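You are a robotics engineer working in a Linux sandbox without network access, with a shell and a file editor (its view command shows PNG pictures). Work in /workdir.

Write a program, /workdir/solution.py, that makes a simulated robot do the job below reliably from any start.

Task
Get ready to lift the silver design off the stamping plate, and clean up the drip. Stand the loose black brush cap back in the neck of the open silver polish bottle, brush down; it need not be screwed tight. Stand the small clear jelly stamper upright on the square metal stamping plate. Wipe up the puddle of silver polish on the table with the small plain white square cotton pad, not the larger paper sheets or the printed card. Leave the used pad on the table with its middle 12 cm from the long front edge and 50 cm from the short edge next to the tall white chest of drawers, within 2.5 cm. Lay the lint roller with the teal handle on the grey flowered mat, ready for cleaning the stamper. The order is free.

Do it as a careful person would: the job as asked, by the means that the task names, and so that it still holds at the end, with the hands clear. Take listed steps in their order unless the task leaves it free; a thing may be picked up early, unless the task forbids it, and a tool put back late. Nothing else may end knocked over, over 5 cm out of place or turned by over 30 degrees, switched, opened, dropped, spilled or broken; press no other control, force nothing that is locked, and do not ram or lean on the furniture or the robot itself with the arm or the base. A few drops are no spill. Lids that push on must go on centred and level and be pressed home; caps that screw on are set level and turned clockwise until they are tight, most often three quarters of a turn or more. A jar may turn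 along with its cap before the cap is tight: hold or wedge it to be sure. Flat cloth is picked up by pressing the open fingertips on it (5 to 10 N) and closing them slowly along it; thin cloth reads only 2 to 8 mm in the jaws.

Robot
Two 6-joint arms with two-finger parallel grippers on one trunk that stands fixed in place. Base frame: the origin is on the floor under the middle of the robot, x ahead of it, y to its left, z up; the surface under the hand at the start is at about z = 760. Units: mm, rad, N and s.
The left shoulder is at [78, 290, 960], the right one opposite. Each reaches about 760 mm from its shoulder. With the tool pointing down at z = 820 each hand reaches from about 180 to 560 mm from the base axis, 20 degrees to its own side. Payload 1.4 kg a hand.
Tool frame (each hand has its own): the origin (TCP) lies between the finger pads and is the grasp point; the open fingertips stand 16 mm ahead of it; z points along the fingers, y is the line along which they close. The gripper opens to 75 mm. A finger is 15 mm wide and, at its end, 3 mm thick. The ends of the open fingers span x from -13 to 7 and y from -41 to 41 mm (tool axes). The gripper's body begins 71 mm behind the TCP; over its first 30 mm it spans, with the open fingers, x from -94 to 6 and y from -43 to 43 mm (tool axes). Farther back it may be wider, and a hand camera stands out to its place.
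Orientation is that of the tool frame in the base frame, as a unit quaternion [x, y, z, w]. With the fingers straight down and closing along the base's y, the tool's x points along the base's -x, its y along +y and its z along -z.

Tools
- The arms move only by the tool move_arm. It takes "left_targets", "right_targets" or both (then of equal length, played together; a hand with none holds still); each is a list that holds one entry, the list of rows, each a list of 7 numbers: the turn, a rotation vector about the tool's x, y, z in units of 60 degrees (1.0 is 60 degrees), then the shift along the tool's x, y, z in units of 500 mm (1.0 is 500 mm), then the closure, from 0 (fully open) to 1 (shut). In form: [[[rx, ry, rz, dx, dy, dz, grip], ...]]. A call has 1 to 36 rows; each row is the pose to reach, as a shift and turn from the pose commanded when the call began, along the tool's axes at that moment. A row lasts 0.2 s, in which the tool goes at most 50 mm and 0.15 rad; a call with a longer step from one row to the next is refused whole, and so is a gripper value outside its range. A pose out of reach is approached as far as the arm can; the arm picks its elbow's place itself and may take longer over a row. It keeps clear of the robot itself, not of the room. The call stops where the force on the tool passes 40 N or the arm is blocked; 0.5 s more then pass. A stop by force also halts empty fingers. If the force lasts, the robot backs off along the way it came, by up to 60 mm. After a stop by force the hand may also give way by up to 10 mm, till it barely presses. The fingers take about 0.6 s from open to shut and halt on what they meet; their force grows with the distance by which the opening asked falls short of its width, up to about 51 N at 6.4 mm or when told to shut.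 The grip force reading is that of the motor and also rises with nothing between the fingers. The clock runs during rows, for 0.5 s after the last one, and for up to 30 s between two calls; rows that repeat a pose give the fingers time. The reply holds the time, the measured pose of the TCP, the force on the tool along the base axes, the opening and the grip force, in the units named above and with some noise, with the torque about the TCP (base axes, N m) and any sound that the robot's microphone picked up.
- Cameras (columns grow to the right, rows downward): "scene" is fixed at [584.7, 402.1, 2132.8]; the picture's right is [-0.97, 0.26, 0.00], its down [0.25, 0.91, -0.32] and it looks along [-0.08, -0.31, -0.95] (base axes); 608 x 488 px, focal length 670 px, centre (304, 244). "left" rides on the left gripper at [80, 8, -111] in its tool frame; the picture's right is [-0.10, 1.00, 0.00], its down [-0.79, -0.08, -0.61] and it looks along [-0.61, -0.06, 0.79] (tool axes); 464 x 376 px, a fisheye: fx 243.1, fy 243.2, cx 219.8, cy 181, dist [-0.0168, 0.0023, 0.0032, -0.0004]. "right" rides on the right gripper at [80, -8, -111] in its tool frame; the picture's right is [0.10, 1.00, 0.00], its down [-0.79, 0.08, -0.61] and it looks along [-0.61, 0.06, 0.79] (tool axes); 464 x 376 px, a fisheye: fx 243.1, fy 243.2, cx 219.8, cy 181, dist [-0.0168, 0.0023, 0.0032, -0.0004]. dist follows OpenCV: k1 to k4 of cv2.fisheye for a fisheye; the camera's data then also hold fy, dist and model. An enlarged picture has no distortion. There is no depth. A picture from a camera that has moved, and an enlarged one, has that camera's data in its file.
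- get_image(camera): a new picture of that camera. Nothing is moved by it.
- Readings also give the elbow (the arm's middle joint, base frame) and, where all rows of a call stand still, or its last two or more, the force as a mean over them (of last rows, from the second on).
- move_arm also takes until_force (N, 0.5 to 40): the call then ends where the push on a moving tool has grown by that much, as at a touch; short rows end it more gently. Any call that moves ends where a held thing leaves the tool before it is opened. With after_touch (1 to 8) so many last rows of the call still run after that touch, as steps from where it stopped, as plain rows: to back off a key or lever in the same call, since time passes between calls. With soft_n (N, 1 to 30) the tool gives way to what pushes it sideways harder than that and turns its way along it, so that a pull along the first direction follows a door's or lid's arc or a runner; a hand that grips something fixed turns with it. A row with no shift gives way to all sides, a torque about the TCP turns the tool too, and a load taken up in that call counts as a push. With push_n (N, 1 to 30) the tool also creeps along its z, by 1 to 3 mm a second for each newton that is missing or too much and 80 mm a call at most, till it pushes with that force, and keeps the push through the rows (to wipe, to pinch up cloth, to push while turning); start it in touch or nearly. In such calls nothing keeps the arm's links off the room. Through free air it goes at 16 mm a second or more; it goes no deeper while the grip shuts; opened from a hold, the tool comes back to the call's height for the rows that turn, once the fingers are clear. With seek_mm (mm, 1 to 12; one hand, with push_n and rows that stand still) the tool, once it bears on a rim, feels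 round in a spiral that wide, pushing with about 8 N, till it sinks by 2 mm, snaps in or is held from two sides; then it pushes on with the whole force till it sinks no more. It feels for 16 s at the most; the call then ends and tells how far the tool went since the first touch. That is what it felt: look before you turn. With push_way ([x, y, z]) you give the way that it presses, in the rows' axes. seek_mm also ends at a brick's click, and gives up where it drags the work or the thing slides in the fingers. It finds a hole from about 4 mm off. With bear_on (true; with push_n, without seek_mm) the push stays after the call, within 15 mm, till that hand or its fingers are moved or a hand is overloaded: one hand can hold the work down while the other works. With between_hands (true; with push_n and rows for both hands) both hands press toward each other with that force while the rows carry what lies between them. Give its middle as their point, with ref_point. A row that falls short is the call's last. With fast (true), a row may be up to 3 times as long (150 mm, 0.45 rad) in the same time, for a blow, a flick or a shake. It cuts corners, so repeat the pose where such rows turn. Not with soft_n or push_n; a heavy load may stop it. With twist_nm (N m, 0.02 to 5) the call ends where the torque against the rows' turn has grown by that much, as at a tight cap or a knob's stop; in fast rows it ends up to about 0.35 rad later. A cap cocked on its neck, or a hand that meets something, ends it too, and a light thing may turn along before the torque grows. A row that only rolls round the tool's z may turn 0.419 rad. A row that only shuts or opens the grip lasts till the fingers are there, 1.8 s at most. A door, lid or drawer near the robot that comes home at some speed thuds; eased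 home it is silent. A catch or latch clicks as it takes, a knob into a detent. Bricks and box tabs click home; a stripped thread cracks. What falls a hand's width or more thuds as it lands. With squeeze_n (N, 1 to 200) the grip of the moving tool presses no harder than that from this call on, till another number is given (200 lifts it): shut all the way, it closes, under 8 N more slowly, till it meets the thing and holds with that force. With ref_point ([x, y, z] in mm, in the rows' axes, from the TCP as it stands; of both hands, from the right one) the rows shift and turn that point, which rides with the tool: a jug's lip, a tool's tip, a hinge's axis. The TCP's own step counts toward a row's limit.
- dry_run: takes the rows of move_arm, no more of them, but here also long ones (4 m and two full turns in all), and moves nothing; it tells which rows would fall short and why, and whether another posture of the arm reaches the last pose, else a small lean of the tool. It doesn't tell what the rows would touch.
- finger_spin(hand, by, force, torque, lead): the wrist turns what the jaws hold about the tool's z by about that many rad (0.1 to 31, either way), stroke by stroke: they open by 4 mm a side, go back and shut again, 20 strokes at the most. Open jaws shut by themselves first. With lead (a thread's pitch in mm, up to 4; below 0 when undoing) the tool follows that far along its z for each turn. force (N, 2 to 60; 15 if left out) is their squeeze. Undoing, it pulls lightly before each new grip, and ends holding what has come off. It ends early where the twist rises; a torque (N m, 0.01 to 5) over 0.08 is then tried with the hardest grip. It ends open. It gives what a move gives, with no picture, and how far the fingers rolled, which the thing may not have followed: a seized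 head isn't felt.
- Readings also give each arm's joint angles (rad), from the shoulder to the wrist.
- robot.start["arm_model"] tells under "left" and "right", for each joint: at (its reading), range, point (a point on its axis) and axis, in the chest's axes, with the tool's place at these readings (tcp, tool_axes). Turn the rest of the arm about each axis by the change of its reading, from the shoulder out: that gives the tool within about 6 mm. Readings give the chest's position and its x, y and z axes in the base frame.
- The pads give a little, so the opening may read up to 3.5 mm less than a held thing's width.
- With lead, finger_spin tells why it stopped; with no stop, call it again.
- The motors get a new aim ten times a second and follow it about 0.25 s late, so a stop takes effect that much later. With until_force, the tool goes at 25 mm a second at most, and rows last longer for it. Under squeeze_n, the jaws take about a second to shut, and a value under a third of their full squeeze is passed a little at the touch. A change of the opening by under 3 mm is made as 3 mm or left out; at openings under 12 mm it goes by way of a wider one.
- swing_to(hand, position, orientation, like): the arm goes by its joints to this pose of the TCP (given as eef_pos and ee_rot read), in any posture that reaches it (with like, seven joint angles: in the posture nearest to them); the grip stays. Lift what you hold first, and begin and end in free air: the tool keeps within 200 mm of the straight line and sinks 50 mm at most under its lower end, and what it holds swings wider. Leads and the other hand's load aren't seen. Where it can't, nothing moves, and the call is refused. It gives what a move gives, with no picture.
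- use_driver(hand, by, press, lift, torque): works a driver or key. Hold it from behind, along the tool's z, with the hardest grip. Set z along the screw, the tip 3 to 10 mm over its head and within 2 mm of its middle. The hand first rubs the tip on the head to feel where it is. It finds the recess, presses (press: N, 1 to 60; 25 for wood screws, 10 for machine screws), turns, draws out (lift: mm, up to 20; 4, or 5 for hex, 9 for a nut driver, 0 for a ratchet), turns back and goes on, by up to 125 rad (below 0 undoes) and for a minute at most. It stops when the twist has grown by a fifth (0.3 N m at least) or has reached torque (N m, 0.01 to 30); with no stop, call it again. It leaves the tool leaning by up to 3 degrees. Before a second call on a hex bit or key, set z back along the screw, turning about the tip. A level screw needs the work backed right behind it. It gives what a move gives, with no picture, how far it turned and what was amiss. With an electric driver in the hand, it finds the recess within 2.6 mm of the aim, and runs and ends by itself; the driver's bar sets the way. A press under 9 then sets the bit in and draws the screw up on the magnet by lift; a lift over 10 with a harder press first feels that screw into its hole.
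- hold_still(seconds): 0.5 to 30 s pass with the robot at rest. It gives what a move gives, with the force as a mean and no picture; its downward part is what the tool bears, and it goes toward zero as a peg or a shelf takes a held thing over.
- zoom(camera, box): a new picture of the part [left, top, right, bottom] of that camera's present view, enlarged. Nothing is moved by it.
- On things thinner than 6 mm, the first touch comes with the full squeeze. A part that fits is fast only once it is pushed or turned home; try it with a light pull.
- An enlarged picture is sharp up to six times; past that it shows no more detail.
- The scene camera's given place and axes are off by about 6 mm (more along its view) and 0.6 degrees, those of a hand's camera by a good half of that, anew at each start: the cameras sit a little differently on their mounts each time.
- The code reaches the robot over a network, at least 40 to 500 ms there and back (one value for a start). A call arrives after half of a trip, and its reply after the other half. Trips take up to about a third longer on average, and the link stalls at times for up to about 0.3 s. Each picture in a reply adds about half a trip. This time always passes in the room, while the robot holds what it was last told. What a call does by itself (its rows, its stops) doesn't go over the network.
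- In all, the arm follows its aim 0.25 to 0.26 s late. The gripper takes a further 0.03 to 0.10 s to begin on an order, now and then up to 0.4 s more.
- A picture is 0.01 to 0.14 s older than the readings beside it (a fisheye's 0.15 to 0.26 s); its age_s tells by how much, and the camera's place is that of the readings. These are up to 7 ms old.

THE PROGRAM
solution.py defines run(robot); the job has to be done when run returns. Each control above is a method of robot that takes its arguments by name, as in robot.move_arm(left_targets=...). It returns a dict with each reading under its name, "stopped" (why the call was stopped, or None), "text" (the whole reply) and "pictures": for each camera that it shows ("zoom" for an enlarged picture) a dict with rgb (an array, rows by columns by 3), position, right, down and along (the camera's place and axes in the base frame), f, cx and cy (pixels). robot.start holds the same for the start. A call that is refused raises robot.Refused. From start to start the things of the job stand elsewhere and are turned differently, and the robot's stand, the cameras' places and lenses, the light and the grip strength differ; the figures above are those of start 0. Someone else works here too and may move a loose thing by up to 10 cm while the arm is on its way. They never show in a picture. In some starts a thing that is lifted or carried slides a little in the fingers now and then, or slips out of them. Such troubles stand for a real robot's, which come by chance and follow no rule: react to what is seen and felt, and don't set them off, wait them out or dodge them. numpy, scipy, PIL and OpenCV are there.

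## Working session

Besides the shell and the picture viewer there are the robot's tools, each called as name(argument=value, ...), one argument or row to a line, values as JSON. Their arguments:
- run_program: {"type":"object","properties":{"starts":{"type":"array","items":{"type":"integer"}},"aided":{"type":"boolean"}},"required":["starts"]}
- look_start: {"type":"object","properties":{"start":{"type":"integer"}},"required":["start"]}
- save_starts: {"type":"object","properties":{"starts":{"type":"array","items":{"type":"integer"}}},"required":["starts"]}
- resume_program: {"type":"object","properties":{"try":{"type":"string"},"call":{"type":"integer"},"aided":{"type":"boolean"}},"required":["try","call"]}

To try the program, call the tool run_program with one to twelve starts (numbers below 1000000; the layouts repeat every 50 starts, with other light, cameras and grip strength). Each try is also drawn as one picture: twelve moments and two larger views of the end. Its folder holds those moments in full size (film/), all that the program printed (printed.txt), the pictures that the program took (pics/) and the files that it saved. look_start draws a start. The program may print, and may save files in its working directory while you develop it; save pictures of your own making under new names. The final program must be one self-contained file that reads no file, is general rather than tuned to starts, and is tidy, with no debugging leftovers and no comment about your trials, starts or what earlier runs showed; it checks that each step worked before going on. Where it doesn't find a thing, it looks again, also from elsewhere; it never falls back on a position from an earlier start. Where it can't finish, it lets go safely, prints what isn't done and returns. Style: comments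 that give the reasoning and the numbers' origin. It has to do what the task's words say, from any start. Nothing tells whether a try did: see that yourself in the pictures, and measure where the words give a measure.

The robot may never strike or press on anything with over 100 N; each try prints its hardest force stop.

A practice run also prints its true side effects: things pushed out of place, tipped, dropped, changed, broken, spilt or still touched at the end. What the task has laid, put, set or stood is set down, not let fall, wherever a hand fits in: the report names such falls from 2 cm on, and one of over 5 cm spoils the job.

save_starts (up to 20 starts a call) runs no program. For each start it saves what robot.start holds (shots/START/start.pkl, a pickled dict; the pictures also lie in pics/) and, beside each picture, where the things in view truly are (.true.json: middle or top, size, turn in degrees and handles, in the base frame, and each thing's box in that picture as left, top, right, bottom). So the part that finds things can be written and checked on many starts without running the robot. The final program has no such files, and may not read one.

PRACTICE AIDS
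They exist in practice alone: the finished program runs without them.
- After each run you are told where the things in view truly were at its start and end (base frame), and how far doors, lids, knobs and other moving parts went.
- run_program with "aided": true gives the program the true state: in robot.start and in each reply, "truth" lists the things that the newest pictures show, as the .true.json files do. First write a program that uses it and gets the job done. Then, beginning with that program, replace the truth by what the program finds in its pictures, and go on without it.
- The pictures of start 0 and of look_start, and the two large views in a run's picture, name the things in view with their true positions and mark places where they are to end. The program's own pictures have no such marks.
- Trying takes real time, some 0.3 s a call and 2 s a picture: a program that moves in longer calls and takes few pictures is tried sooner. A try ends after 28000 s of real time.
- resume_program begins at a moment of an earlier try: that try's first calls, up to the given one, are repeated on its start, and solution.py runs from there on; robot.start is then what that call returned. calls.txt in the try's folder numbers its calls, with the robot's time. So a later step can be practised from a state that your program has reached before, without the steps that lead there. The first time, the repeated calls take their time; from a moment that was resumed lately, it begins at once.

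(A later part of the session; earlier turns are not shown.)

```bash
cd /workdir && python - <<'E'
s=open('src/g_errand.py').read()
old=s[s.index("        \"\"\"Places at which all"):s.index("class CapErrand")]
new='''        """Places with the roll on the bare mat, the roomier the better.

        The handle is held off the ground by the roll, so at need it may jut over a sheet or the edge.
        """
        mat = self.survey.mat
        x, y, yaw = combinations(*(np.arange(-h, h, 8.0) for h in MAT_HALF), np.radians(np.arange(0, 360, 7.5)))
        origin = at_height(mat.centre, MAT_Z - TABLE_Z) + np.stack([x, y, 0 * x], -1) @ turn(2, mat.yaw).T
        points = origin[:, None] + self.BALLS[:, :1] * heading(yaw)[:, None]
        room = self.survey.bare_mat()(points) - self.BALLS[:, 3]
        ok = (room[:, self.BALLS[:, 0] > 0].min(1) > 7) & self.survey.on_mat(points, -15).all(1)
        ok[ok] = clearance(self.BALLS, origin[ok], turn(2, yaw[ok]), self.obstacles) > 8
        return origin[ok], turn(2, yaw[ok]), 4 * np.exp(-np.maximum(room[ok].min(1), -3) / 10)


'''
s=s.replace(old,new)
open('src/g_errand.py','w').write(s)
E
python t19.py 0 2 15 26 3; python t20.py
```

```text
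 0 [648  50] | r 2.4 lean 48 0s | l 0.2 lean 40 0s | l 7.2 lean 5 s -70 at [-87.  46.] 45 n 2089 1s
 2 [648   0] | r 2.1 lean 54 0s | l 0.8 lean 45 0s | l 4.6 lean 20 s -56 at [-39.  86.] 30 n 2147 1s
15 [648   0] | r 0.8 lean 50 0s | l 0.3 lean 45 0s | r 2.8 lean 35 s -70 at [-15.  94.] 30 n 2162 1s
26 [648  50] | r 0.9 lean 46 0s | l 0.7 lean 45 0s | l 1.8 lean 15 s -28 at [-102.  -26.] -90 n 2263 1s
 3 [648 100] | l 0.8 lean 46 0s | l 0.1 lean 35 0s | l 1.8 lean 25 s -42 at [-78. -82.] -68 n 2011 1s
4.270686809759559 left [-42.   0. 783.] [ -31.15  101.8  -760.  ] -149.99999999999997 35.0
4.975730650397333 left [-56.   0. 783.] [ -38.61   85.95 -760.  ] 29.999999999999996 24.99999999999999
```

```bash
cd /workdir && cat > t21.py <<'E'
from t18 import *
for run in RUNS[:12]:
    mat,V,c,yaw,T,m,W=fake(run);s=int(run.split('start')[1]);cam=mat.views[0]
    st=View(pickle.load(open(f'shots/{s}/start.pkl','rb'))['pictures']['scene']).placed(cam.C,cam.R)
    line=f'{s:2d} {m[:2]}'
    for name,v in (('start',st),('parked',tag(V,'scene')[0])):
        line+=' '+name
        for y,half in ((-250,200),(-520,80),(500,70)):
            e=table_edge([v],np.array([c[0]-220,y,760.]),np.array([-1.,0,0]),half)
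            if e is None: line+='      None      ';continue
            # error at the goal's y
            g=W(m+[-418,-250,-1]);line+=f' [{(g-e[0])@e[1]:5.1f} {np.degrees(np.arctan2(-e[1][1],-e[1][0])-yaw):5.1f}]  '
    print(line)
E
python t21.py
```

```text
 0 [648.  50.] start [  1.8  -0.2]   [  1.7  -0.4]   [  8.4   0.7]   parked [  1.6  -0.2]   [  1.6  -0.4]   [  8.6   0.7]  
 2 [648.   0.] start [  1.4  -0.1]   [  4.0  -0.9]   [ 19.7   1.6]   parked [  1.3  -0.0]   [  5.3  -1.3]   [ 15.4   1.2]  
 3 [648. 100.] start [  1.6  -0.2]   [  1.0  -0.2]   [  8.8   0.7]   parked [  1.7  -0.2]   [  0.8  -0.2]   [  8.8   0.7]  
 5 [598. 100.] start [  2.3  -0.1]   [  7.3  -1.1]        None       parked [  2.3  -0.1]   [  6.7  -1.0]   [  6.4   0.6]  
 7 [648.  50.] start      None            None       [ 10.6   0.9]   parked [  0.6  -0.0]        None       [  9.5   0.8]  
10 [598. 100.] start [  1.7  -0.1]        None            None       parked [  1.6  -0.1]        None       [ 11.9   1.1]  
11 [598. 100.] start [  1.0   0.1]   [  0.9  -0.2]        None       parked [  1.1  -0.0]   [  1.5  -0.3]        None      
14 [648.   0.] start [  2.0  -0.3]   [  1.0  -0.2]   [  1.9   0.1]   parked [  2.0  -0.3]   [  1.1  -0.2]   [  4.5   0.3]  
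17 [548.   0.] start      None            None            None       parked      None            None            None      
23 [548. 100.] start      None            None            None       parked      None            None            None      
25 [598.   0.] start [  3.1  -0.5]   [  1.5  -0.3]   [  8.7   0.7]   parked [  3.1  -0.5]   [  1.4  -0.3]   [  7.2   0.5]  
28 [548. 100.] start      None            None            None       parked      None       [ -2.7   0.3]        None      
```

```bash
cd /workdir && python - <<'E'
s=open('src/g_errand.py').read()
s=s.replace('''    view = arm.picture()
    points = np.concatenate(shape.lines(x, view.C))
    if np.ptp(view.pixels(points), axis=0).max() < 150:
        view = arm.enlarged(points, 10 + 2 * reach)
    x, score''','''    points = np.concatenate(shape.lines(x, arm.camera().C))
    view = arm.enlarged(points, 10 + 2 * reach) if shape.radius < 20 else arm.picture()
    x, score''')
s=s.replace("np.radians(np.arange(-10, 61, 5.0)))\n        return np.tile(801 * UP, (len(lean), 1)), leaning(azimuth, lean), (lean - 0.45) ** 2","np.radians(np.arange(-50, 61, 5.0)))\n        return np.tile(801 * UP, (len(lean), 1)), leaning(azimuth, lean), lean ** 2")
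s=s.replace('''    def withdraw(self):
        """Puts back what is still in the fingers, and leaves upward."""
        arm = self.arm
        if self.holding and arm.width() > 3:
            with contextlib.suppress(Trouble):
                self.travel(frame(self.x))
                self.set_down()
        self.let_go()
        p, R = arm.pose()
        for height in (12, 50):
            arm.shift(raised(arm, p, height), R)
        arm.swing([arm.solve(raised(arm, p, 130), R)[0]])
''','''    def release(self):
        """Puts back what is still in the fingers."""
        if self.holding:
            with contextlib.suppress(Trouble):
                self.travel(frame(self.x))
                self.set_down()
        self.let_go()
''')
open('src/g_errand.py','w').write(s)

s=open('src/f_survey.py').read()
old=s[s.index("def best_place("):s.index("class Survey:")]
s=s.replace(old,'')
old=s[s.index("        self.places = {BOTTLE"):s.index("        known = [x[:2]")]
new='''        self.places, self.bottle = {}, bottle
        for shape in (BOTTLE, CAPPED, PLATE, CAP, STAMPER):
            self.seek(shape, self.near)
        for shape in (ROLLER, PAD):
            self.seek(shape, self.wide)
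'''
s=s.replace(old,new)
s=s.replace('''    def on_mat(self, points, margin):''','''    def seek(self, shape, plan):
        """Notes the place at which a plan shows a thing, if it does."""
        for x, score in shape.find(plan, 12):
            if score > shape.least and self._credible(shape, x, score, plan):
                self.places[shape] = x
                return

    def _credible(self, shape, x, score, plan):
        if shape is CAPPED:  # the other bottles have caps, too
            return self[BOTTLE] is None and self.bottle is not None and np.linalg.norm(x - self.bottle) < 110
        if shape is STAMPER:  # other things' rings are like its own
            return all(rival.fit(plan.view, x, 6, plan)[1] < max(0.5, 1.3 * score) for rival in (NAIL_STAND, BOTTLE, CAPPED))
        if shape is CAP:
            return self[CAPPED] is None
        if shape is PLATE:  # a corner of the mat has two of its sides
            return self.on_mat(lifted(x, MAT_Z), 36)
        return shape is not PAD or not self.on_mat(lifted(x, MAT_Z), 0)  # the sheets lie on the mat

    def on_mat(self, points, margin):''')
s=s.replace("if x is not None and shape is not without]","if shape is not without]").replace("shape.blocks(x) if x is not None else ():","shape.blocks(x):")
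s=s.replace("        self._around = None\n","")
old=s[s.index("        if self._around is None:"):s.index("    def obstacles(")]
s=s.replace(old,'''        return Plan(self.mat.scene.cover(self.mat.outline(125), 0.4), self.mat.centre, self.half + 125, 0.4)

''')
open('src/f_survey.py','w').write(s)
E
cat > src/h_job.py <<'E'


# ---------------------------------------------------------------- wiping

class PadSlide:
    """Slides the pad over the table under the fingertips, through stops (x, y, mm a row)."""

    OPENING, PUSH = 24.0, 4  # N; it flattens the pad, and the pad still slides before the fingers do

    def __init__(self, arms, survey, stops):
        self.x, self.stops, self.pressing = survey[PAD], stops, False
        places = lifted(np.array([self.x[:2]] + [stop[:2] for stop in stops]), PAD.z + FINGER[3, 2])
        azimuth = np.radians(np.arange(-120, 121, 5.0))
        R, options = leaning(azimuth, 0.0), []
        for arm in arms:
            cost = (azimuth + 0.96 * arm.sign) ** 2 + 0.0  # this way the camera also sees the mat
            for p in polyline(places, 3):
                p = np.tile(p, (len(R), 1))
                cost += stretch(arm, p, R) + crowding(arm, p, R, self.OPENING, survey.obstacles())
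            options.append((cost.min(), R[cost.argmin()], arm))
        self.cost, self.R, self.arm = min(options, key=lambda option: option[0])
        if not np.isfinite(self.cost):
            raise Trouble("neither arm can slide the pad along its way")

    def over(self, height):
        return lifted(self.x, PAD.z + FINGER[3, 2] + height), self.R

    def run(self):
        self.arm.swing([self.arm.aside(300, 400, 0.5), self.arm.solve(*self.over(130))[0]], opening=self.OPENING)
        self.press()
        for *stop, step in self.stops:
            self.slide(stop, step)

    def press(self):
        arm = self.arm
        arm.swing([arm.solve(*self.over(70))[0]])
        arm.locate()
        for height, reach in ((25, 12), (8, 6)):
            self.x = sight(arm, PAD, self.x, reach)
            arm.settle(*self.over(height), 2.5, 2)
        arm.shift(*self.over(4))
        self.pressing = True
        arm.play([arm.aim] * 8, push_n=self.PUSH)

    def slide(self, stop, step):
        """Goes by short legs, and after each sees where the pad has got to."""
        arm = self.arm
        for _ in range(25):
            way = lifted(stop - self.x[:2], 0.0)
            if np.linalg.norm(way) < 4:
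                return
            before = arm.pose()[0]
            arm.glide(way * min(1, 40 / np.linalg.norm(way)), self.R, step, push_n=self.PUSH)
            arm.locate()
            here = arm.pose()[0]
            self.x = sight(arm, PAD, self.x + at_height(here - before, 0), 12)
            if np.linalg.norm(here[:2] - self.x[:2]) > 12:  # the fingers have slid toward its edge
                self.release()
                self.press()
        raise Trouble("the pad does not follow the fingers")

    def release(self):
        """Takes the sideways pull off, lest the hand flick the pad, and lifts by more than it has crept."""
        if self.pressing:
            arm, self.pressing = self.arm, False
            p, R = arm.aim
            p = at_height(arm.reading()[0], p[2])
            arm.play([(p + height * UP, R) for height in (0, 0, 0, 15, 30, 45, 60)])
            arm.swing([arm.inverse(*arm.aim)[0]])


# ---------------------------------------------------------------- the job

class Job:
    """Looks, does the first step that is still open, and looks again, till all are done."""

    TRIES = 4
    FROM_FRONT, FROM_SIDE = 120.0, 500.0  # the pad's place

    def __init__(self, robot):
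        self.robot = robot
        self.arms = [Arm(robot, side) for side in ("right", "left")]
        for arm in self.arms:
            for y in (470, 400, 330):  # over the plain table the fingers' outlines are clear
                arm.swing([arm.aside(300, y, 0.6)])
                if arm.find_fingers():
                    break
            arm.park()
        self.mat = Mat(SceneCamera(robot))
        for arm in self.arms:
            self.calibrate(arm)
        self.survey = self.bottle = self.pad_goal = self.puddle = None

    def calibrate(self, arm):
        """Sees the mat in postures as different as those that the steps will need."""
        arm.mat = self.mat
        for x, y, z, lean, roll in ((-130, 90, 900, 0.25, 0), (-60, 60, 880, 0.55, 1.5), (-60, 60, 880, 0.55, -1.5),
                                    (-30, 40, 880, 0.75, 0)):
            p = at_height(self.mat.centre + [x, -arm.sign * y, 0], z)
            q, spare = arm.solve(p, leaning(np.arctan2(*(p - arm.shoulder)[1::-1]), lean) @ turn(2, roll))
            if spare > 3:
                arm.swing([q])
                arm.locate()
        arm.park()

    # -- finding

    def look(self):
        self.survey = Survey(self.mat, self.bottle)
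        if self.survey[BOTTLE] is not None:
            self.bottle = self.survey[BOTTLE]

    def other_plans(self):
        """The table round the mat from the scene camera, and then from each hand."""
        yield self.survey.around()
        for arm in self.arms[::-1]:
            plans = []
            for x, y, lean in ((-290, 380, 0), (-290, 130, 0), (-130, 100, 0.35), (-130, 300, 0.35)):
                p = at_height(self.mat.centre + [x, -arm.sign * y, 0], 960)
                out = unit((p - arm.shoulder) * [1, 1, 0])
                R = leaning(np.arctan2(out[1], out[0]), lean)
                if np.isfinite(stretch(arm, p, R)):
                    arm.swing([arm.solve(p, R)[0]], opening=OPEN)
                    centre = at_height(p + 250 * lean * out, MAT_Z)
                    plans.append(Plan([arm.locate() or arm.picture()], centre, (190, 190), 0.6))
            arm.park()
            yield from plans

    def need(self, *shapes):
        plans = self.other_plans()
        while missing := [shape for shape in shapes if self.survey[shape] is None]:
            plan = next(plans, None)
            if plan is None:
                raise Trouble(f"{missing[0].name} is nowhere to be seen")
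            for shape in missing:
                self.survey.seek(shape, plan)

    def find_pad_goal(self):
        """Measures from the table's edges. The chest of drawers is on the robot's right.

        That corner is beyond the scene camera's picture, so the right hand looks at it; also at
        the front edge, where the robot's stand hides that from the scene camera.
        """
        arm, scene, back = self.arms[0], [self.mat.scene.picture()], heading(np.pi)
        x = self.mat.centre[0] - 220
        front = (table_edge(scene, np.array([x, -250, TABLE_Z]), back, 200)
                 or table_edge(scene, np.array([x, -520, TABLE_Z]), back, 80))
        try:
            for p, lean in (([260, -520, 1040], 0.35), ([300, -490, 1000], 0.55), ([220, -560, 1060], 0.2)):
                arm.swing([arm.solve(np.array(p, float), leaning(-np.pi / 2, lean))[0]], opening=OPEN)
                self.robot.hold_still(seconds=0.5)
                hand = [arm.picture()]
                front = front or table_edge(hand, np.array([x, -560, TABLE_Z]), back, 60)
                if front is None:
                    continue
                point, out = front
                right = np.cross(UP, out)
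                start = point - 35 * out + (-500 - point[1]) / right[1] * right
                side = table_edge(hand, start, right, 21)
                if side is not None:
                    return (point - self.FROM_FRONT * out + ((side[0] - point) @ right - self.FROM_SIDE) * right)[:2]
        finally:
            arm.park()
        raise Trouble("the table's corner is not to be seen")

    # -- the steps, and how each is seen to be done

    def perform(self, action):
        arm = action.arm
        try:
            action.run()
        finally:
            action.release()
            p, R = arm.pose()
            for height in (12, 50):
                arm.shift(raised(arm, p, height), R)
            arm.swing([arm.solve(raised(arm, p, 130), R)[0]])
            arm.park()

    def cap_is_in(self):
        return self.survey[CAPPED] is not None

    def put_cap_in(self):
        self.need(CAP, BOTTLE)
        self.bottle = self.survey[BOTTLE]
        self.perform(CapErrand(self.arms, self.survey))

    def stamper_stands(self):
        stamper, plate = self.survey[STAMPER], self.survey[PLATE]
        return stamper is not None and plate is not None and np.linalg.norm(stamper - plate[:2]) < 12

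    def stand_stamper(self):
        self.need(STAMPER, PLATE)
        if not self.stamper_stands():
            self.perform(StamperErrand(self.arms, self.survey))

    def roller_lies(self):
        x = self.survey[ROLLER]
        return x is not None and self.survey.on_mat(lifted(x, MAT_Z) + np.outer([-60, 95], heading(x[2])), 0).all()

    def lay_roller(self):
        self.need(ROLLER)
        if not self.roller_lies():
            self.perform(RollerErrand(self.arms, self.survey))

    def is_wiped(self):
        """Either no polish is left, or the last pass took up no more, since the pad is soaked."""
        left = sum(map(len, self.survey.puddles()))
        return left == 0 or (self.puddle is not None and left > 0.85 * self.puddle and left < 600)

    def wipe(self):
        """Slowly right through the puddle, so that it soaks in, and on to the pad's place."""
        self.need(PAD)
        if self.pad_goal is None:
            self.pad_goal = self.find_pad_goal()
        puddles, pad = self.survey.puddles(), self.survey[PAD][:2]
        middle = puddles[0][:, :2].mean(0)
        along = unit(middle - pad)
        extent = (puddles[0][:, :2] - middle) @ along
        stops = [(*(middle + (extent.min() - 40) * along), 5), (*(middle + (extent.max() + 18) * along), 0.25)]
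        self.perform(PadSlide(self.arms, self.survey, stops + [(*self.pad_goal, 5)]))
        self.puddle = sum(map(len, puddles))

    def pad_lies(self):
        pad = self.survey[PAD]
        return pad is not None and self.pad_goal is not None and np.linalg.norm(pad[:2] - self.pad_goal) < 8

    def leave_pad(self):
        self.need(PAD)
        if self.pad_goal is None:
            self.pad_goal = self.find_pad_goal()
        if not self.pad_lies():
            self.perform(PadSlide(self.arms, self.survey, [(*self.pad_goal, 5)]))

    def work(self):
        """Returns the steps that are not done. The cap is first, since it lies against the plate."""
        steps = {"stand the brush cap in the bottle": (self.cap_is_in, self.put_cap_in),
                 "stand the stamper on the plate": (self.stamper_stands, self.stand_stamper),
                 "lay the lint roller on the mat": (self.roller_lies, self.lay_roller),
                 "wipe up the puddle": (self.is_wiped, self.wipe),
                 "leave the pad at its place": (self.pad_lies, self.leave_pad)}
        tries = dict.fromkeys(steps, 0)
        while True:
            self.look()
            undone = [name for name, (done, _) in steps.items() if not done()]
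            name = min(undone, key=lambda name: tries[name] // 2, default=None)  # after two tries, others go first
            if name is None or tries[name] >= self.TRIES:
                return undone
            tries[name] += 1
            try:
                steps[name][1]()
            except (Trouble, self.robot.Refused) as trouble:
                print(f"Could not {name} this time: {trouble}")


def run(robot):
    try:
        undone = Job(robot).work()
    except (Trouble, robot.Refused) as trouble:
        print(f"The job is not done: {trouble}")
        return
    print("Not done: " + "; ".join(undone) if undone else "All steps are done.")
E
cat > devrun.py <<'E'
"""development wrapper: the sources plus logging"""
import sys,time,traceback; sys.path.insert(0,'/workdir')
import dev,numpy as np
M=dev.load();np.set_printoptions(precision=1,suppress=True,linewidth=200)
LOG=open('log.txt','w');ST={}
def log(*a): print(f"[{ST['r'].n if 'r' in ST else 0}]",*a,file=LOG,flush=True)
def wrap(owner,name,after=None,before=None):
    f=getattr(owner,name)
    def g(*a,**k):
        if before: before(*a,**k)
        r=f(*a,**k)
        if after: after(r,*a,**k)
        return r
    setattr(owner,name,g)
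def fit_after(r,shape,view,x,reach,edges=None):
    if edges is None and view.C[2]<1500:
        log('   fit',shape.name,'moved',r[0][:2]-x[:2],np.degrees(r[0][2:]-x[2:]),f'score {r[1]:.2f} reach {reach} camz {view.C[2]:.0f}');dev.keep('fit',view,name=shape.name,x0=x,x=r[0],score=r[1],n=ST['r'].n,reach=reach)
wrap(M.Shape,'fit',fit_after)
def seek_before(S,shape,plan): pass
def survey_after(r,S,mat,bottle):
    c=mat.centre;log('SURVEY',' | '.join(f"{k.name[4:]} {np.r_[v[:2]-c[:2],np.degrees(v[2:])]}" for k,v in S.places.items()),'stands',len(S.stands),'puddles',[len(p) for p in S.puddles()],'scores',ST.pop('sc',''))
    for v in mat.views: dev.keep('mat',v,centre=c,yaw=mat.yaw,n=ST['r'].n)
    dev.keep('wideplan',S.wide.view,n=ST['r'].n)
wrap(M.Survey,'__init__',survey_after)
def find_after(r,shape,plan,count=8):
    if r: ST['sc']=ST.get('sc','')+f" {shape.name.split()[-1] if shape is not M.CAPPED else 'capped'} "+'/'.join(f'{s:.2f}' for x,s in [r[0]]+[q for q in r if np.linalg.norm(q[0][:2]-r[0][0][:2])>20][:1])
wrap(M.Shape,'find',find_after);wrap(M.Roller,'find',find_after)
def errand_after(r,e,arms,survey):
    R=M.compose(e.goal,e.grip)[1];log('ERRAND',e.SHAPE.name,e.arm.side,f'cost {e.cost:.1f} lean at place {np.degrees(np.arccos(-R[2,2])):.0f}','grip',e.grip[0],'goal',e.goal[0]-survey.mat.centre,f'{np.degrees(np.arctan2(e.goal[1][1,0],e.goal[1][0,0])):.0f}')
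wrap(M.Errand,'__init__',errand_after)
wrap(M.PadSlide,'__init__',lambda r,e,*a:log('PADSLIDE',e.arm.side,f'cost {e.cost:.1f}',np.array(e.stops)))
wrap(M.Arm,'settle',lambda r,a,p,R,within,tries=4:log(f'  settle {r:.1f}/{within} z {p[2]:.0f}',a.pose()[0]-p,'F',a.reply[a.side+'_contact_force']))
wrap(M.Arm,'locate',lambda r,a:r is None and log('   no locate at',a.pose()[0]))
wrap(M.Arm,'find_fingers',lambda r,a:r or log('no fingers'))
wrap(M.Arm,'jaws',lambda r,a,o,**k:log('  jaws',o,r))
wrap(M.Errand,'travel',lambda r,e,b:log('  travelled, height',round(e.arm.pose()[0][2]-M.compose(e.base,e.grip)[0][2]),'w',e.arm.width()))
def grip_after(view,e,*o):
    p,R=e.taken;q,Q=e.grip;a=M.rotvec(R.T@Q)[1];log('   grip slip',Q.T@(p-q),f'{np.degrees(a):.1f} q {ST.get("q",0):.2f} w {e.arm.width()}')
    dev.keep('grip',view,name=e.SHAPE.name,taken=e.taken,grip=e.grip,mount=e.arm.mount,n=ST['r'].n,x=e.x,bottle=getattr(e,'bottle',None))
wrap(M.Errand,'look_at_grip',grip_after)
wrap(M,'search',lambda r,*a:ST.update(q=r[1]))
wrap(M.CapErrand,'look',lambda r,e,reach:log('  cap tip',e.where(61)-M.at_height(e.bottle,M.NECK_Z),'mouth',e.where(32)-M.at_height(e.bottle,M.NECK_Z),'F',e.arm.reply[e.arm.side+'_contact_force']))
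wrap(M.CapErrand,'feed',lambda r,e,s,d:log(' feed',s,r))
wrap(M.PadSlide,'press',lambda r,e:log('  pressed',e.arm.pose()[0]-e.over(0)[0]))
wrap(M.Arm,'glide',lambda r,a,way,R,step,**k:log('  glide',way,step,a.pose()[0]-a.mat.centre,'F',a.reply[a.side+'_contact_force']))
def edge_after(r,views,start,out,half):
    log('  edge',start,out,r);views[0].C[2]<1500 and dev.keep('edge',views[0])
wrap(M,'table_edge',edge_after)
def goal_after(r,j):
    d=j.mat.local(M.at_height(r,761))-[-298,-250];log('PAD GOAL error',d);ST['goal']=d
wrap(M.Job,'find_pad_goal',goal_after)
M.print=lambda *a:(log(*a),print(*a))
def run(robot):
    robot=ST['r']=dev.Rec(robot);t=time.time()
    try: M.run(robot)
    except Exception: log(traceback.format_exc());print(traceback.format_exc()[-900:])
    print('calls',robot.n,'time',robot.last.get('time'),f'real {time.time()-t:.0f}s','goal err',ST.get('goal'))
E
cat > solution.py <<'E'
import sys; sys.path.insert(0,'/workdir')
from devrun import run
E
python t18.py | head -3; python t19.py 0 1 2 14
```

```text
0 [] 3 [(1210, [-249.0, -2.0])] (np.float64(-416.8), np.float64(-0.0)) 10s
2 [] 3 [(1235, [-249.0, 0.0])] (np.float64(-416.9), np.float64(0.0)) 10s
3 [] 3 [(1182, [-249.0, 1.0])] (np.float64(-416.7), np.float64(-0.0)) 10sTraceback (most recent call last):
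  File "/workdir/t19.py", line 30, in <module>
    e=E(A,S);R_=compose(e.goal,e.grip)[1];line+=f' | {e.arm.side[0]} {e.cost:.1f} lean {np.degrees(np.arccos(-R_[2,2])):.0f}'
  File "/tmp/built_4917.py", line 1145, in __init__
    self.obstacles = survey.obstacles(without=self.SHAPE)
                     ~~~~~~~~~~~~~~~~^^^^^^^^^^^^^^^^^^^^
  File "/tmp/built_4917.py", line 1027, in obstacles
    return [b for shape, x in things + [(NAIL_STAND, x) for x in self.stands] for b in shape.blocks(x)] + self.clutter
                                                                                       ~~~~~~~~~~~~^^^
  File "/tmp/built_4917.py", line 856, in blocks
    return [block(x, radius, top) for radius, top in self.tiers]
            ~~~~~^^^^^^^^^^^^^^^^
  File "/tmp/built_4917.py", line 722, in block
    R = turn(2, x[2] if len(x) > 2 else 0.0)[:2, :2]
                        ~~~^^^
TypeError: object of type 'NoneType' has no len()
```

```bash
cd /workdir && sed -i 's/S.places\[BOTTLE\]=S.places\[CAP\]=None/del S.places[BOTTLE],S.places[CAP]/; s/else: S.places\[ROLLER\]=None/else: del S.places[ROLLER]/' t19.py t20.py && python t19.py 0 1 2 14
```

```text
 0 [648  50] | r 2.4 lean 48 0s | l 0.6 lean 40 0s | l 7.2 lean 5 s -70 at [-87.  46.] 45 n 2089 1s
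 1 [598  50] | r 1.0 lean 56 1s | l 0.3 lean 30 0s | l 1.5 lean 35 s -42 at [-15. 102.] -150 n 2076 1s
 2 [648   0] | r 2.1 lean 54 0s | l 1.3 lean 45 0s | l 4.6 lean 20 s -56 at [-39.  86.] 30 n 2147 1s
14 [648   0] | r 0.7 lean 50 0s | l 2.8 lean 55 0s | l 1.5 lean 35 s -42 at [ -7. 102.] 22 n 2275 1s
```

run_program(
  starts=[1,8],
)

```text
start 1: the program ran to its end; ended at 1658 s after 1261 calls; force stops 0; side effects: none; picture: runs/027_start1/film.png
truly, at the start (base frame, mm): polish brush cap middle [591.0, 35.0, 770.0], turned 32.0 degrees; silver stamping polish middle [506.0, 38.0, 785.0], turned 76.0 degrees; jelly stamper middle [612.0, 233.0, 784.0], turned 47.0 degrees; penguin stamping plate middle [589.0, 62.0, 762.0], turned 126.0 degrees; cotton pad middle [350.0, -100.0, 761.0], its own corners [[319.0, -77.0, 761.0], [327.0, -131.0, 761.0], [381.0, -123.0, 761.0], [373.0, -69.0, 761.0]], 100% lying open; table front strip top [305.0, 50.0, 760.0], turned -90.0 degrees; lint roller middle [381.0, 378.0, 783.0], turned -129.0 degrees; flowered work mat middle [598.0, 50.0, 761.0], turned -90.0 degrees; practice nail on the grey stand middle [483.0, 165.0, 778.0], turned -78.0 degrees; sticky roll middle [349.0, 338.0, 783.0], turned to -0.0 degrees (shut 0.0, open 360.0); practice nail on the white stand middle [490.0, 220.0, 778.0], turned -95.0 degrees; polish brush cap middle [505.0, -205.0, 798.0], turned -115.0 degrees; blue stamping polish middle [505.0, -205.0, 783.0], turned -115.0 degrees; practice nail on the pink stand middle [500.0, 305.0, 777.0], turned -86.0 degrees; practice nail on the black stand middle [550.0, 225.0, 778.0], turned -104.0 degrees; polish brush cap middle [515.0, -265.0, 798.0], turned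 -101.0 degrees
truly, at the end (base frame, mm): polish brush cap middle [596.0, 34.0, 770.0], turned 35.0 degrees; silver stamping polish middle [506.0, 40.0, 785.0], turned 76.0 degrees; jelly stamper middle [587.0, 167.0, 784.0], turned 40.0 degrees; penguin stamping plate middle [598.0, 67.0, 762.0], turned 126.0 degrees; cotton pad middle [304.0, -220.0, 761.0], its own corners [[266.0, -225.0, 761.0], [308.0, -258.0, 761.0], [341.0, -217.0, 761.0], [301.0, -183.0, 761.0]], 100% lying open; table front strip top [305.0, 50.0, 760.0], turned -90.0 degrees; lint roller middle [562.0, 198.0, 784.0], turned 29.0 degrees; flowered work mat middle [600.0, 51.0, 761.0], turned -90.0 degrees
truly, parts that move: sticky roll turns from 0 (shut) to 360 (open) degrees: -0 at the start, -9.8 to 28.9 on the way, -9.8 at the end; jelly stamper head slides from 0 (shut) to 4 (open) mm: -0 at the start, -0 to -0 on the way, -0 at the end
Could not stand the brush cap in the bottle this time: the open bottle is not where it was
Could not stand the brush cap in the bottle this time: the brush cap has turned in the fingers
Could not stand the stamper on the plate this time: the plate is not where it was
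Could not stand the stamper on the plate this time: the stamper is not where it was
Could not lay the lint roller on the mat this time: the left arm was stopped: stopped in row 5 (left hand): the held thing left the tool; the commanded pose is now the measured one
Could not wipe up the puddle this time: the pad does not follow the fingers
Could not wipe up the puddle this time: the pad does not follow the fingers
Could not stand the brush cap in the bottle this time: the open bottle is not where it was
Could not stand the brush cap in the bottle this time: the open bottle is not where it was
Could not stand the stamper on the plate this time: the plate is not where it was
Could not stand the stamper on the plate this time: the left arm was stopped: stopped in row 13 (left hand): the arm was blocked (hand on something outside); the commanded pose is now the measured one
Could not wipe up the puddle this time: neither arm can slide the pad along its way
Could not wipe up the puddle this time: neither arm can slide the pad along its way
Not done: stand the brush cap in the bottle; stand the stamper on the plate; wipe up the puddle
calls 1261 time None real 1658s goal err [  2.4 -23.4]

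start 8: the program ran to its end; ended at 1093 s after 806 calls; force stops 0; side effects: none; picture: runs/027_start8/film.png
truly, at the start (base frame, mm): polish brush cap middle [541.0, -15.0, 770.0], turned 32.0 degrees; silver stamping polish middle [482.0, 77.0, 785.0], turned -80.0 degrees; jelly stamper middle [651.0, 59.0, 784.0], turned 85.0 degrees; penguin stamping plate middle [539.0, 12.0, 762.0], turned 126.0 degrees; cotton pad middle [300.0, -150.0, 761.0], its own corners [[269.0, -127.0, 761.0], [277.0, -181.0, 761.0], [331.0, -173.0, 761.0], [323.0, -119.0, 761.0]], 100% lying open; table front strip top [255.0, 0.0, 760.0], turned -90.0 degrees; lint roller middle [268.0, 289.0, 783.0], turned 38.0 degrees; flowered work mat middle [548.0, 0.0, 761.0], turned -90.0 degrees; practice nail on the grey stand middle [433.0, 115.0, 778.0], turned -78.0 degrees; practice nail on the white stand middle [440.0, 170.0, 778.0], turned -95.0 degrees; polish brush cap middle [455.0, -255.0, 798.0], turned -115.0 degrees; sticky roll middle [308.0, 321.0, 783.0], turned to -0.0 degrees (shut 0.0, open 360.0); blue stamping polish middle [455.0, -255.0, 783.0], turned -115.0 degrees; practice nail on the pink stand middle [450.0, 255.0, 777.0], turned -86.0 degrees; practice nail on the black stand middle [500.0, 175.0, 778.0], turned -104.0 degrees; polish brush cap middle [465.0, -315.0, 798.0], turned -101.0 degrees
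truly, at the end (base frame, mm): polish brush cap middle [614.0, -14.0, 770.0], turned 108.0 degrees; silver stamping polish middle [508.0, 76.0, 785.0], turned -77.0 degrees; jelly stamper middle [590.0, 20.0, 785.0], turned 33.0 degrees; penguin stamping plate middle [590.0, 12.0, 762.0], turned 132.0 degrees; cotton pad middle [296.0, 36.0, 761.0], its own corners [[265.0, 60.0, 761.0], [273.0, 5.0, 761.0], [327.0, 13.0, 761.0], [319.0, 68.0, 761.0]], 100% lying open; table front strip top [255.0, 0.0, 760.0], turned -90.0 degrees; lint roller middle [268.0, 289.0, 783.0], turned 38.0 degrees; flowered work mat middle [578.0, 2.0, 761.0], turned -87.0 degrees; sticky roll middle [308.0, 321.0, 783.0], turned to -0.0 degrees (shut 0.0, open 360.0); polish brush cap middle [470.0, -380.0, 798.0], turned -59.0 degrees; polish brush cap middle [465.0, -315.0, 798.0], turned -101.0 degrees; gel polish bottle middle [470.0, -380.0, 783.0], turned -59.0 degrees; clean-up brush middle [465.0, 423.0, 764.0], turned 3.0 degrees; white stamping polish middle [465.0, -315.0, 783.0], turned -101.0 degrees; polish brush cap middle [455.0, -255.0, 798.0], turned -115.0 degrees; dotting tool middle [462.0, 381.0, 764.0], turned -4.0 degrees
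truly, parts that move: sticky roll turns from 0 (shut) to 360 (open) degrees: -0 at the start, -0 to -0 on the way, -0 at the end; jelly stamper head slides from 0 (shut) to 4 (open) mm: -0 at the start, -0 to -0 on the way, -0 at the end
Could not stand the brush cap in the bottle this time: the brush cap has turned in the fingers
Could not stand the brush cap in the bottle this time: the brush cap has turned in the fingers
Could not lay the lint roller on the mat this time: the lint roller is not where it was
Could not lay the lint roller on the mat this time: the lint roller is not where it was
Could not wipe up the puddle this time: the cotton pad is not where it was
Could not leave the pad at its place this time: neither arm can slide the pad along its way
Could not wipe up the puddle this time: neither arm can slide the pad along its way
Could not leave the pad at its place this time: neither arm can slide the pad along its way
Could not stand the brush cap in the bottle this time: the open bottle is not where it was
Could not stand the brush cap in the bottle this time: the open bottle is not where it was
Could not lay the lint roller on the mat this time: the lint roller is not where it was
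Could not lay the lint roller on the mat this time: the lint roller is not where it was
Could not wipe up the puddle this time: neither arm can slide the pad along its way
Could not wipe up the puddle this time: neither arm can slide the pad along its way
Could not leave the pad at its place this time: neither arm can slide the pad along its way
Could not leave the pad at its place this time: neither arm can slide the pad along its way
Not done: stand the brush cap in the bottle; lay the lint roller on the mat; wipe up the puddle; leave the pad at its place
calls 806 time None real 1162s goal err [  0.9 -13.5]
```

```bash
cd /workdir; cut -c1-260 runs/027_start1/log.txt | head -150
```

```text
[57] SURVEY open bottle [-92.1 -12.1] | plate [-8.8 11.6 36.6] | brush cap [-20.5 -20.5  25.1] | stamper [ 12.9 183. ] | lint roller [-216.5  329.  -129.3] | cotton pad [-248.1 -150.4    8. ] stands 3 puddles [1199] scores  bottle 0.61/0.29 capped 0.43/0.43 pl
[57] ERRAND the brush cap right cost 1.0 lean at place 56 grip [-11.3  -0.5 780.4] goal [ 593.9 -361.7   57.2] 153
[61]    fit the brush cap moved [ 0.2 -0.2] [0.] score 0.57 reach 12 camz 892
[73]   settle 3.4/3 z 810 [-1.4 -0.9 -3. ] F [2.3, 2.0, -1.5]
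[74]    fit the brush cap moved [-0.2 -0.2] [0.] score 0.62 reach 4 camz 851
[77]   settle 1.3/1.5 z 790 [-0.8 -1.  -0.1] F [-1.8, -1.4, 0.5]
[78]    fit the brush cap moved [0.1 0. ] [0.] score 0.56 reach 2 camz 833
[81]   settle 0.8/1 z 780 [0.3 0.6 0.4] F [1.1, -0.1, 2.2]
[82]   jaws 0 15.1
[87]   travelled, height 28 w 15.1
[88]    grip slip [-1.   0.5  0.8] 0.0 q 0.55 w 15.1
[91]    grip slip [-0.9  0.5  0.7] 0.4 q 0.51 w 15.1
[91]    fit the open bottle moved [-1.6 -1.1] [] score 0.18 reach 6 camz 1021
[96]   travelled, height 28 w 15.1
[105]   settle 0.6/2 z 791 [0.1 0.3 0.5] F [-3.0, -2.1, 1.3]
[106]    grip slip [-0.8 -0.1  0.5] -14.8 q 0.57 w 15.1
[112]   settle 0.8/1.5 z 783 [-0.7  0.   0.4] F [4.9, 2.3, -1.8]
[118]   settle 1.6/2 z 779 [-1.  -0.3  1.2] F [-5.0, -3.1, 1.7]
[119]   jaws 28.0 28.3
[120]   jaws 28.0 28.3
[124] Could not stand the brush cap in the bottle this time: the open bottle is not where it was
[139] SURVEY open bottle [-92.1 -12.1] | plate [-8.7 11.6 36.6] | brush cap [-15.9 -17.8  24.7] | stamper [ 12.9 183. ] | lint roller [-216.4  329.1 -129.3] | cotton pad [-248.1 -150.4    8. ] stands 3 puddles [1204] scores  bottle 0.61/0.29 capped 0.43/0.42 p
[139] ERRAND the brush cap right cost 0.9 lean at place 54 grip [-11.9  -0.5 780.3] goal [ 593.9 -361.7   57.2] 153
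[143]    fit the brush cap moved [ 0.2 -0.2] [0.7] score 0.58 reach 12 camz 887
[146]   settle 2.0/3 z 810 [-1.2  0.3  1.6] F [-4.7, -1.8, 1.1]
[147]    fit the brush cap moved [ 0.2 -0.1] [-0.7] score 0.54 reach 4 camz 849
[150]   settle 1.2/1.5 z 790 [ 0.1  0.2 -1.2] F [-5.8, -4.4, 1.0]
[151]    fit the brush cap moved [-0.8 -0.4] [-0.4] score 0.50 reach 2 camz 827
[154]   settle 0.9/1 z 780 [-0.1 -0.7  0.5] F [-1.6, -0.6, 1.6]
[155]   jaws 0 15.1
[160]   travelled, height 30 w 15.1
[161]    grip slip [2.2 0.8 1.2] 26.2 q 0.36 w 15.1
[166]   travelled, height 39 w 14.8
[178]   settle 101.6/2 z 792 [-86.4 -52.7  -8.7] F [-1.5, -0.7, 4.8]
[179]    grip slip [0.8 0.7 1.8] 4.1 q 0.54 w 15.4
[185]   settle 2.1/1.5 z 785 [ 2.1 -0.2 -0.5] F [7.9, 3.2, 0.1]
[191]   settle 4.1/2 z 781 [0.8 1.  3.9] F [-6.6, -4.3, 2.3]
[192]   jaws 28.0 28.3
[193]   jaws 28.0 28.3
[197] Could not stand the brush cap in the bottle this time: the brush cap has turned in the fingers
[212] SURVEY open bottle [-91.1 -11.6] | plate [-7.8 12.4 36.8] | brush cap [-11.4 -15.4  24.4] | stamper [ 13.8 183.7] | lint roller [-216.4  329.1 -129.3] | cotton pad [-248.1 -150.4    8. ] stands 3 puddles [1202] scores  bottle 0.61/0.31 capped 0.44/0.43 p
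[212] ERRAND the stamper left cost 1.0 lean at place 40 grip [  0.   0. 801.] goal [  -7.8   12.4 -760. ] -90
[216]    fit the stamper moved [0.8 0.2] [] score 0.46 reach 12 camz 902
[225]   settle 2.7/3 z 831 [-0.8  1.6 -2. ] F [0.1, 0.1, -2.2]
[226]    fit the stamper moved [ 0.  -0.2] [] score 0.40 reach 4 camz 861
[238]   settle 4.3/1.5 z 811 [-2.2 -0.2 -3.7] F [8.1, -0.8, -0.7]
[239]    fit the stamper moved [0.1 0.2] [] score 0.33 reach 2 camz 840
[251]   settle 2.4/1 z 801 [-1.3  0.3 -2. ] F [-3.1, 1.0, 0.1]
[252]   jaws 0 32.5
[257]   travelled, height 21 w 32.5
[258]    grip slip [-0.4 -0.4 -0.1] 0.0 q 0.31 w 32.5
[259]    fit the plate moved [-1.4  1.3] [-0.8] score 0.28 reach 6 camz 856
[264]   travelled, height 15 w 32.5
[273]   settle 1.8/2 z 811 [0.2 0.8 1.6] F [9.7, -2.7, -2.7]
[274]    grip slip [-0.  -0.2 -0.8] 0.4 q 0.33 w 32.5
[280]   settle 0.7/1.5 z 803 [-0.4  0.5 -0.2] F [5.1, -2.0, 1.0]
[286]   settle 2.5/2 z 799 [1.5 0.  2. ] F [-1.4, 0.4, 1.1]
[287]   jaws 50.0 50.4
[288]   jaws 50.0 50.4
[292] Could not stand the stamper on the plate this time: the plate is not where it was
[307] SURVEY open bottle [-91.1 -11.6] | plate [-7.8 12.4 36.8] | brush cap [-11.4 -15.4  24.4] | stamper [ 16.8 184.7] | lint roller [-216.5  329.  -129.2] | cotton pad [-248.  -150.4    8.2] stands 3 puddles [1212] scores  bottle 0.61/0.30 capped 0.44/0.43 p
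[307] ERRAND the stamper left cost 1.1 lean at place 40 grip [  0.   0. 801.] goal [  -7.8   12.4 -760. ] -90
[311]    fit the stamper moved [ 0.4 -0.8] [] score 0.45 reach 12 camz 907
[323]   settle 5.5/3 z 831 [-2.5  1.3 -4.7] F [-0.6, 0.1, -1.9]
[324]    fit the stamper moved [0.  0.5] [] score 0.09 reach 4 camz 859
[325]   jaws 50.0 50.4
[329] Could not stand the stamper on the plate this time: the stamper is not where it was
[344] SURVEY open bottle [-91.1 -11.6] | plate [-7.8 12.4 36.8] | brush cap [-11.4 -15.4  24.4] | stamper [-22.9 121.7] | lint roller [-216.5  329.1 -129.3] | cotton pad [-248.1 -150.4    8. ] stands 3 puddles [1207] scores  bottle 0.61/0.31 capped 0.45/0.43 p
[344] ERRAND the lint roller left cost 4.8 lean at place 15 grip [-56.   0. 783.] goal [  17.4  102.  -760. ] 38
[348]    fit the lint roller moved [0.2 0.4] [-0.1] score 0.90 reach 12 camz 1075
[351]    no locate at [415.4 422.7 811.5]
[354]    no locate at [416.4 424.7 810.7]
[357]    no locate at [414.5 424.3 811.2]
[357]   settle 2.2/3 z 813 [ 1.1 -0.4 -1.8] F [5.9, 2.5, -0.9]
[358]    fit the lint roller moved [-4.1  1.3] [0.2] score 0.69 reach 4 camz 940
[361]    no locate at [416.  426.5 791.9]
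[364]    no locate at [415.3 428.2 791.8]
[367]    no locate at [415.2 426.4 791.4]
[370]    no locate at [415.1 427.4 792.4]
[370]   settle 1.5/1.5 z 793 [ 1.2 -0.5 -0.6] F [5.0, 1.6, -1.2]
[371]    fit the lint roller moved [-0.1  0.2] [-0.3] score 0.65 reach 2 camz 921
[374]    no locate at [413.4 426.4 780. ]
[377]    no locate at [413.7 426.9 780.2]
[380]    no locate at [414.2 427.1 780.5]
[383]    no locate at [414.2 426.8 781.7]
[383]   settle 1.7/1 z 783 [ 0.1 -1.1 -1.3] F [1.6, 0.4, -1.6]
[384]   jaws 0 19.6
[389]   jaws 44.0 44.2
[393] Could not lay the lint roller on the mat this time: the left arm was stopped: stopped in row 5 (left hand): the held thing left the tool; the commanded pose is now the measured one
[408] SURVEY open bottle [-91.1 -11.6] | plate [-7.8 12.4 36.8] | brush cap [-11.6 -15.5  24.4] | stamper [-22.9 121.7] | lint roller [-195.3  321.6 -123.7] | cotton pad [-248.  -150.4    8.2] stands 3 puddles [1197] scores  bottle 0.61/0.30 capped 0.44/0.42 p
[408] ERRAND the lint roller left cost 5.1 lean at place 15 grip [-42.   0. 783.] goal [   1.4   78.  -760. ] 38
[412]    fit the lint roller moved [-1.7  1.9] [1.9] score 0.66 reach 12 camz 1069
[424]    no locate at [420.2 410.4 810.6]
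[424]   settle 2.8/3 z 813 [ 0.9 -1.  -2.4] F [-0.2, 0.4, -1.6]
[425]    fit the lint roller moved [ 0.1 -5.2] [0.6] score 0.47 reach 4 camz 939
[428]    no locate at [426.  407.  791.9]
[431]    no locate at [425.3 408.4 791.7]
[434]    no locate at [424.  405.9 791.6]
[437]    no locate at [424.2 408.9 793.4]
[437]   settle 1.2/1.5 z 793 [0.5 1.  0.4] F [-0.1, -0.6, -1.6]
[438]    fit the lint roller moved [-1.1  1.1] [0.1] score 0.46 reach 2 camz 922
[441]    no locate at [423.7 408.3 780. ]
[444]    no locate at [422.5 407.4 779.7]
[447]    no locate at [423.8 409.6 783.6]
[450]    no locate at [423.5 408.1 782.3]
[450]   settle 1.5/1 z 783 [ 0.9 -0.9 -0.7] F [-1.6, -1.3, 1.1]
[451]   jaws 0 13.7
[456]   travelled, height 128 w 13.7
[457]    grip slip [0. 0. 0.] 0.0 q 0.22 w 13.7
[469]   settle 16.1/2 z 794 [12.6 -5.6 -8.2] F [-2.7, 1.7, 4.3]
[470]    grip slip [-0.4  0.1 -1.3] -0.6 q 0.27 w 13.4
[476]   settle 2.2/1.5 z 786 [ 1.9  0.9 -0.7] F [11.5, -6.6, 0.7]
[482]   settle 5.7/2 z 781 [ 4.4 -1.5  3.1] F [8.8, -5.3, 2.0]
[483]   jaws 44.0 44.5
[484]   jaws 44.0 44.5
[503] SURVEY open bottle [-92.3  -9.6] | plate [-7.8 12.4 36.8] | brush cap [-11.6 -15.4  24. ] | stamper [-23.8 122.6] | lint roller [ 6.2 75.9 38. ] | cotton pad [-248.  -150.4    8.2] stands 3 puddles [1119] scores  bottle 0.58/0.29 capped 0.44/0.42 plate 0
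[504]   edge [ 378.9 -250.   760. ] [-1.  0.  0.] (array([ 183.4, -246.9,  760. ]), array([-1.,  0.,  0.]))
[507]   edge [ 217.4 -500.1  760. ] [-0. -1.  0.] (array([ 209. , -719.5,  760. ]), array([ 0.1, -1. ,  0. ]))
[508] PAD GOAL error [  2.4 -23.4]
[508] PADSLIDE right cost 0.0 [[ 350.6   -9.3    5. ]
 [ 350.2   92.7    0.2]
 [ 303.5 -219.9    5. ]]
[513]    fit the cotton pad moved [0.  0.2] [-0.4] score 1.19 reach 12 camz 955
[516]   settle 1.0/2.5 z 802 [-0.6 -0.1 -0.8] F [-0.7, 0.1, 2.3]
[517]    fit the cotton pad moved [0.2 0.1] [0.] score 0.91 reach 6 camz 908
[520]   settle 1.3/2.5 z 786 [-0.4 -0.4 -1.2] F [-0.2, 0.3, 1.4]
[522]   pressed [-2.3 -0.4  1.8]
[523]   glide [-0.2 40.   0. ] 5 [-248.8 -114.2   18. ] F [-3.7, -4.9, 6.4]
[526]    fit the cotton pad moved [-0.6  0.6] [-0.4] score 0.81 reach 12 camz 886
[527]   glide [-2.5 39.9  0. ] 5 [-249.4  -75.7   19.2] F [-3.0, -5.3, 4.8]
[530]    fit the cotton pad moved [ 0.2 -0.2] [0.] score 0.71 reach 12 camz 887
[531]   glide [-2.  13.5  0. ] 5 [-249.2  -63.3   18.8] F [-2.7, -4.7, 6.2]
[534]    fit the cotton pad moved [0. 0.] [0.] score 0.74 reach 12 camz 887
[539]   glide [-0.7 40.   0. ] 0.25 [-250.1  -27.8   18.8] F [-3.8, -6.6, 7.5]
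[542]    fit the cotton pad moved [-0.4  0.6] [0.4] score 0.47 reach 12 camz 886
[547]   glide [-1.1 40.   0. ] 0.25 [-251.     9.6   19.1] F [-6.2, -8.3, 7.6]
[550]    fit the cotton pad moved [-0.2 -0.9] [-0.4] score 0.60 reach 12 camz 886
[554]   glide [-1.5 29.6  0. ] 0.25 [-250.5   37.9   19. ] F [-4.4, -7.8, 7.1]
[557]    fit the cotton pad moved [-0.4 -0.2] [0.] score 0.68 reach 12 camz 886
[558]   glide [ -6.  -39.5   0. ] 5 [-248.5   33.2   19.4] F [2.6, 5.5, 6.9]
[561]    fit the cotton pad moved [0.8 2.2] [0.] score 0.63 reach 12 camz 892
[562]   glide [ -6.  -39.6   0. ] 5 [-252.4   14.7   20.3] F [1.7, 6.3, 7.4]
[565]    fit the cotton pad moved [0.8 2.1] [-0.4] score 0.64 reach 12 camz 894
[566]   glide [ -6.2 -39.5   0. ] 5 [-257.6  -20.    21. ] F [1.3, 5.9, 9.1]
[569]    fit the cotton pad moved [0.6 0.2] [-1.2] score 0.51 reach 12 camz 893
[570]   glide [ -6.3 -39.5   0. ] 5 [-267.   -62.1   21.6] F [2.7, 6.9, 10.0]
[573]    fit the cotton pad moved [0.2 0. ] [-0.8] score 0.52 reach 12 camz 892
[574]   glide [ -5.7 -39.6   0. ] 5 [-279.1 -102.8   21.9] F [1.9, 6.5, 9.5]
[577]    fit the cotton pad moved [ 0.4 -0.4] [0.4] score 0.52 reach 12 camz 892
[578]   glide [ -4.3 -39.8   0. ] 5 [-291.  -143.5   22.3] F [3.1, 6.7, 9.9]
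```

```bash
cd /workdir && cat > ov.py <<'E'
"""ov.py size cols run:n,n,... -> overlays of fit/grip views"""
from data import *
SH={s.name:s for s in (BOTTLE,CAPPED,STAMPER,PLATE,PAD,CAP,ROLLER)}
def grip_lines(v,grip=None):
    e=v.extra;p,R=e['taken'];q,Q=grip or e['grip'];L=SH[e['name']].lines(0*e['x'],p+R@e['mount'][0]);return [(l-q)@Q for l in L]
def overlay(v,size):
    e=v.extra;k=size/v.rgb.shape[1];im=cv2.resize(bright(v.rgb,.7),None,fx=k,fy=k,interpolation=cv2.INTER_AREA)
    if v.tag=='fit': draw(v,SH[e['name']].lines(e['x'],v.C),im,scale=k);t=f"{e['score']:.2f}"
    elif v.tag=='grip':
        draw(v.placed(*e['mount']),grip_lines(v),im,scale=k);t=''
        if e['bottle'] is not None: draw(v,BOTTLE.lines(e['bottle'],v.C),im,(0,255,0),scale=k)
    else: t=''
    return label(im,f"{e.get('n','')} {v.tag} {t}")
if __name__=='__main__':
    ims=[]
    for a in sys.argv[3:]:
        run,ns=a.split(':');V=dev.views(run,M);ns=ns.split(',')
        for n in ns:
            ims+=[overlay(v,int(sys.argv[1])) for v in V if v.tag in('fit','grip') and str(v.extra['n'])==n][-1:] if n.isdigit() else [overlay(v,int(sys.argv[1])) for v in tag(V,n)]
    save('v/a.png',tile(ims,int(sys.argv[2])))
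E
python ov.py 330 4 027_start1:61,78,88,91,106,161,179,216,258,259,324,348
```

```text
(no output)
```

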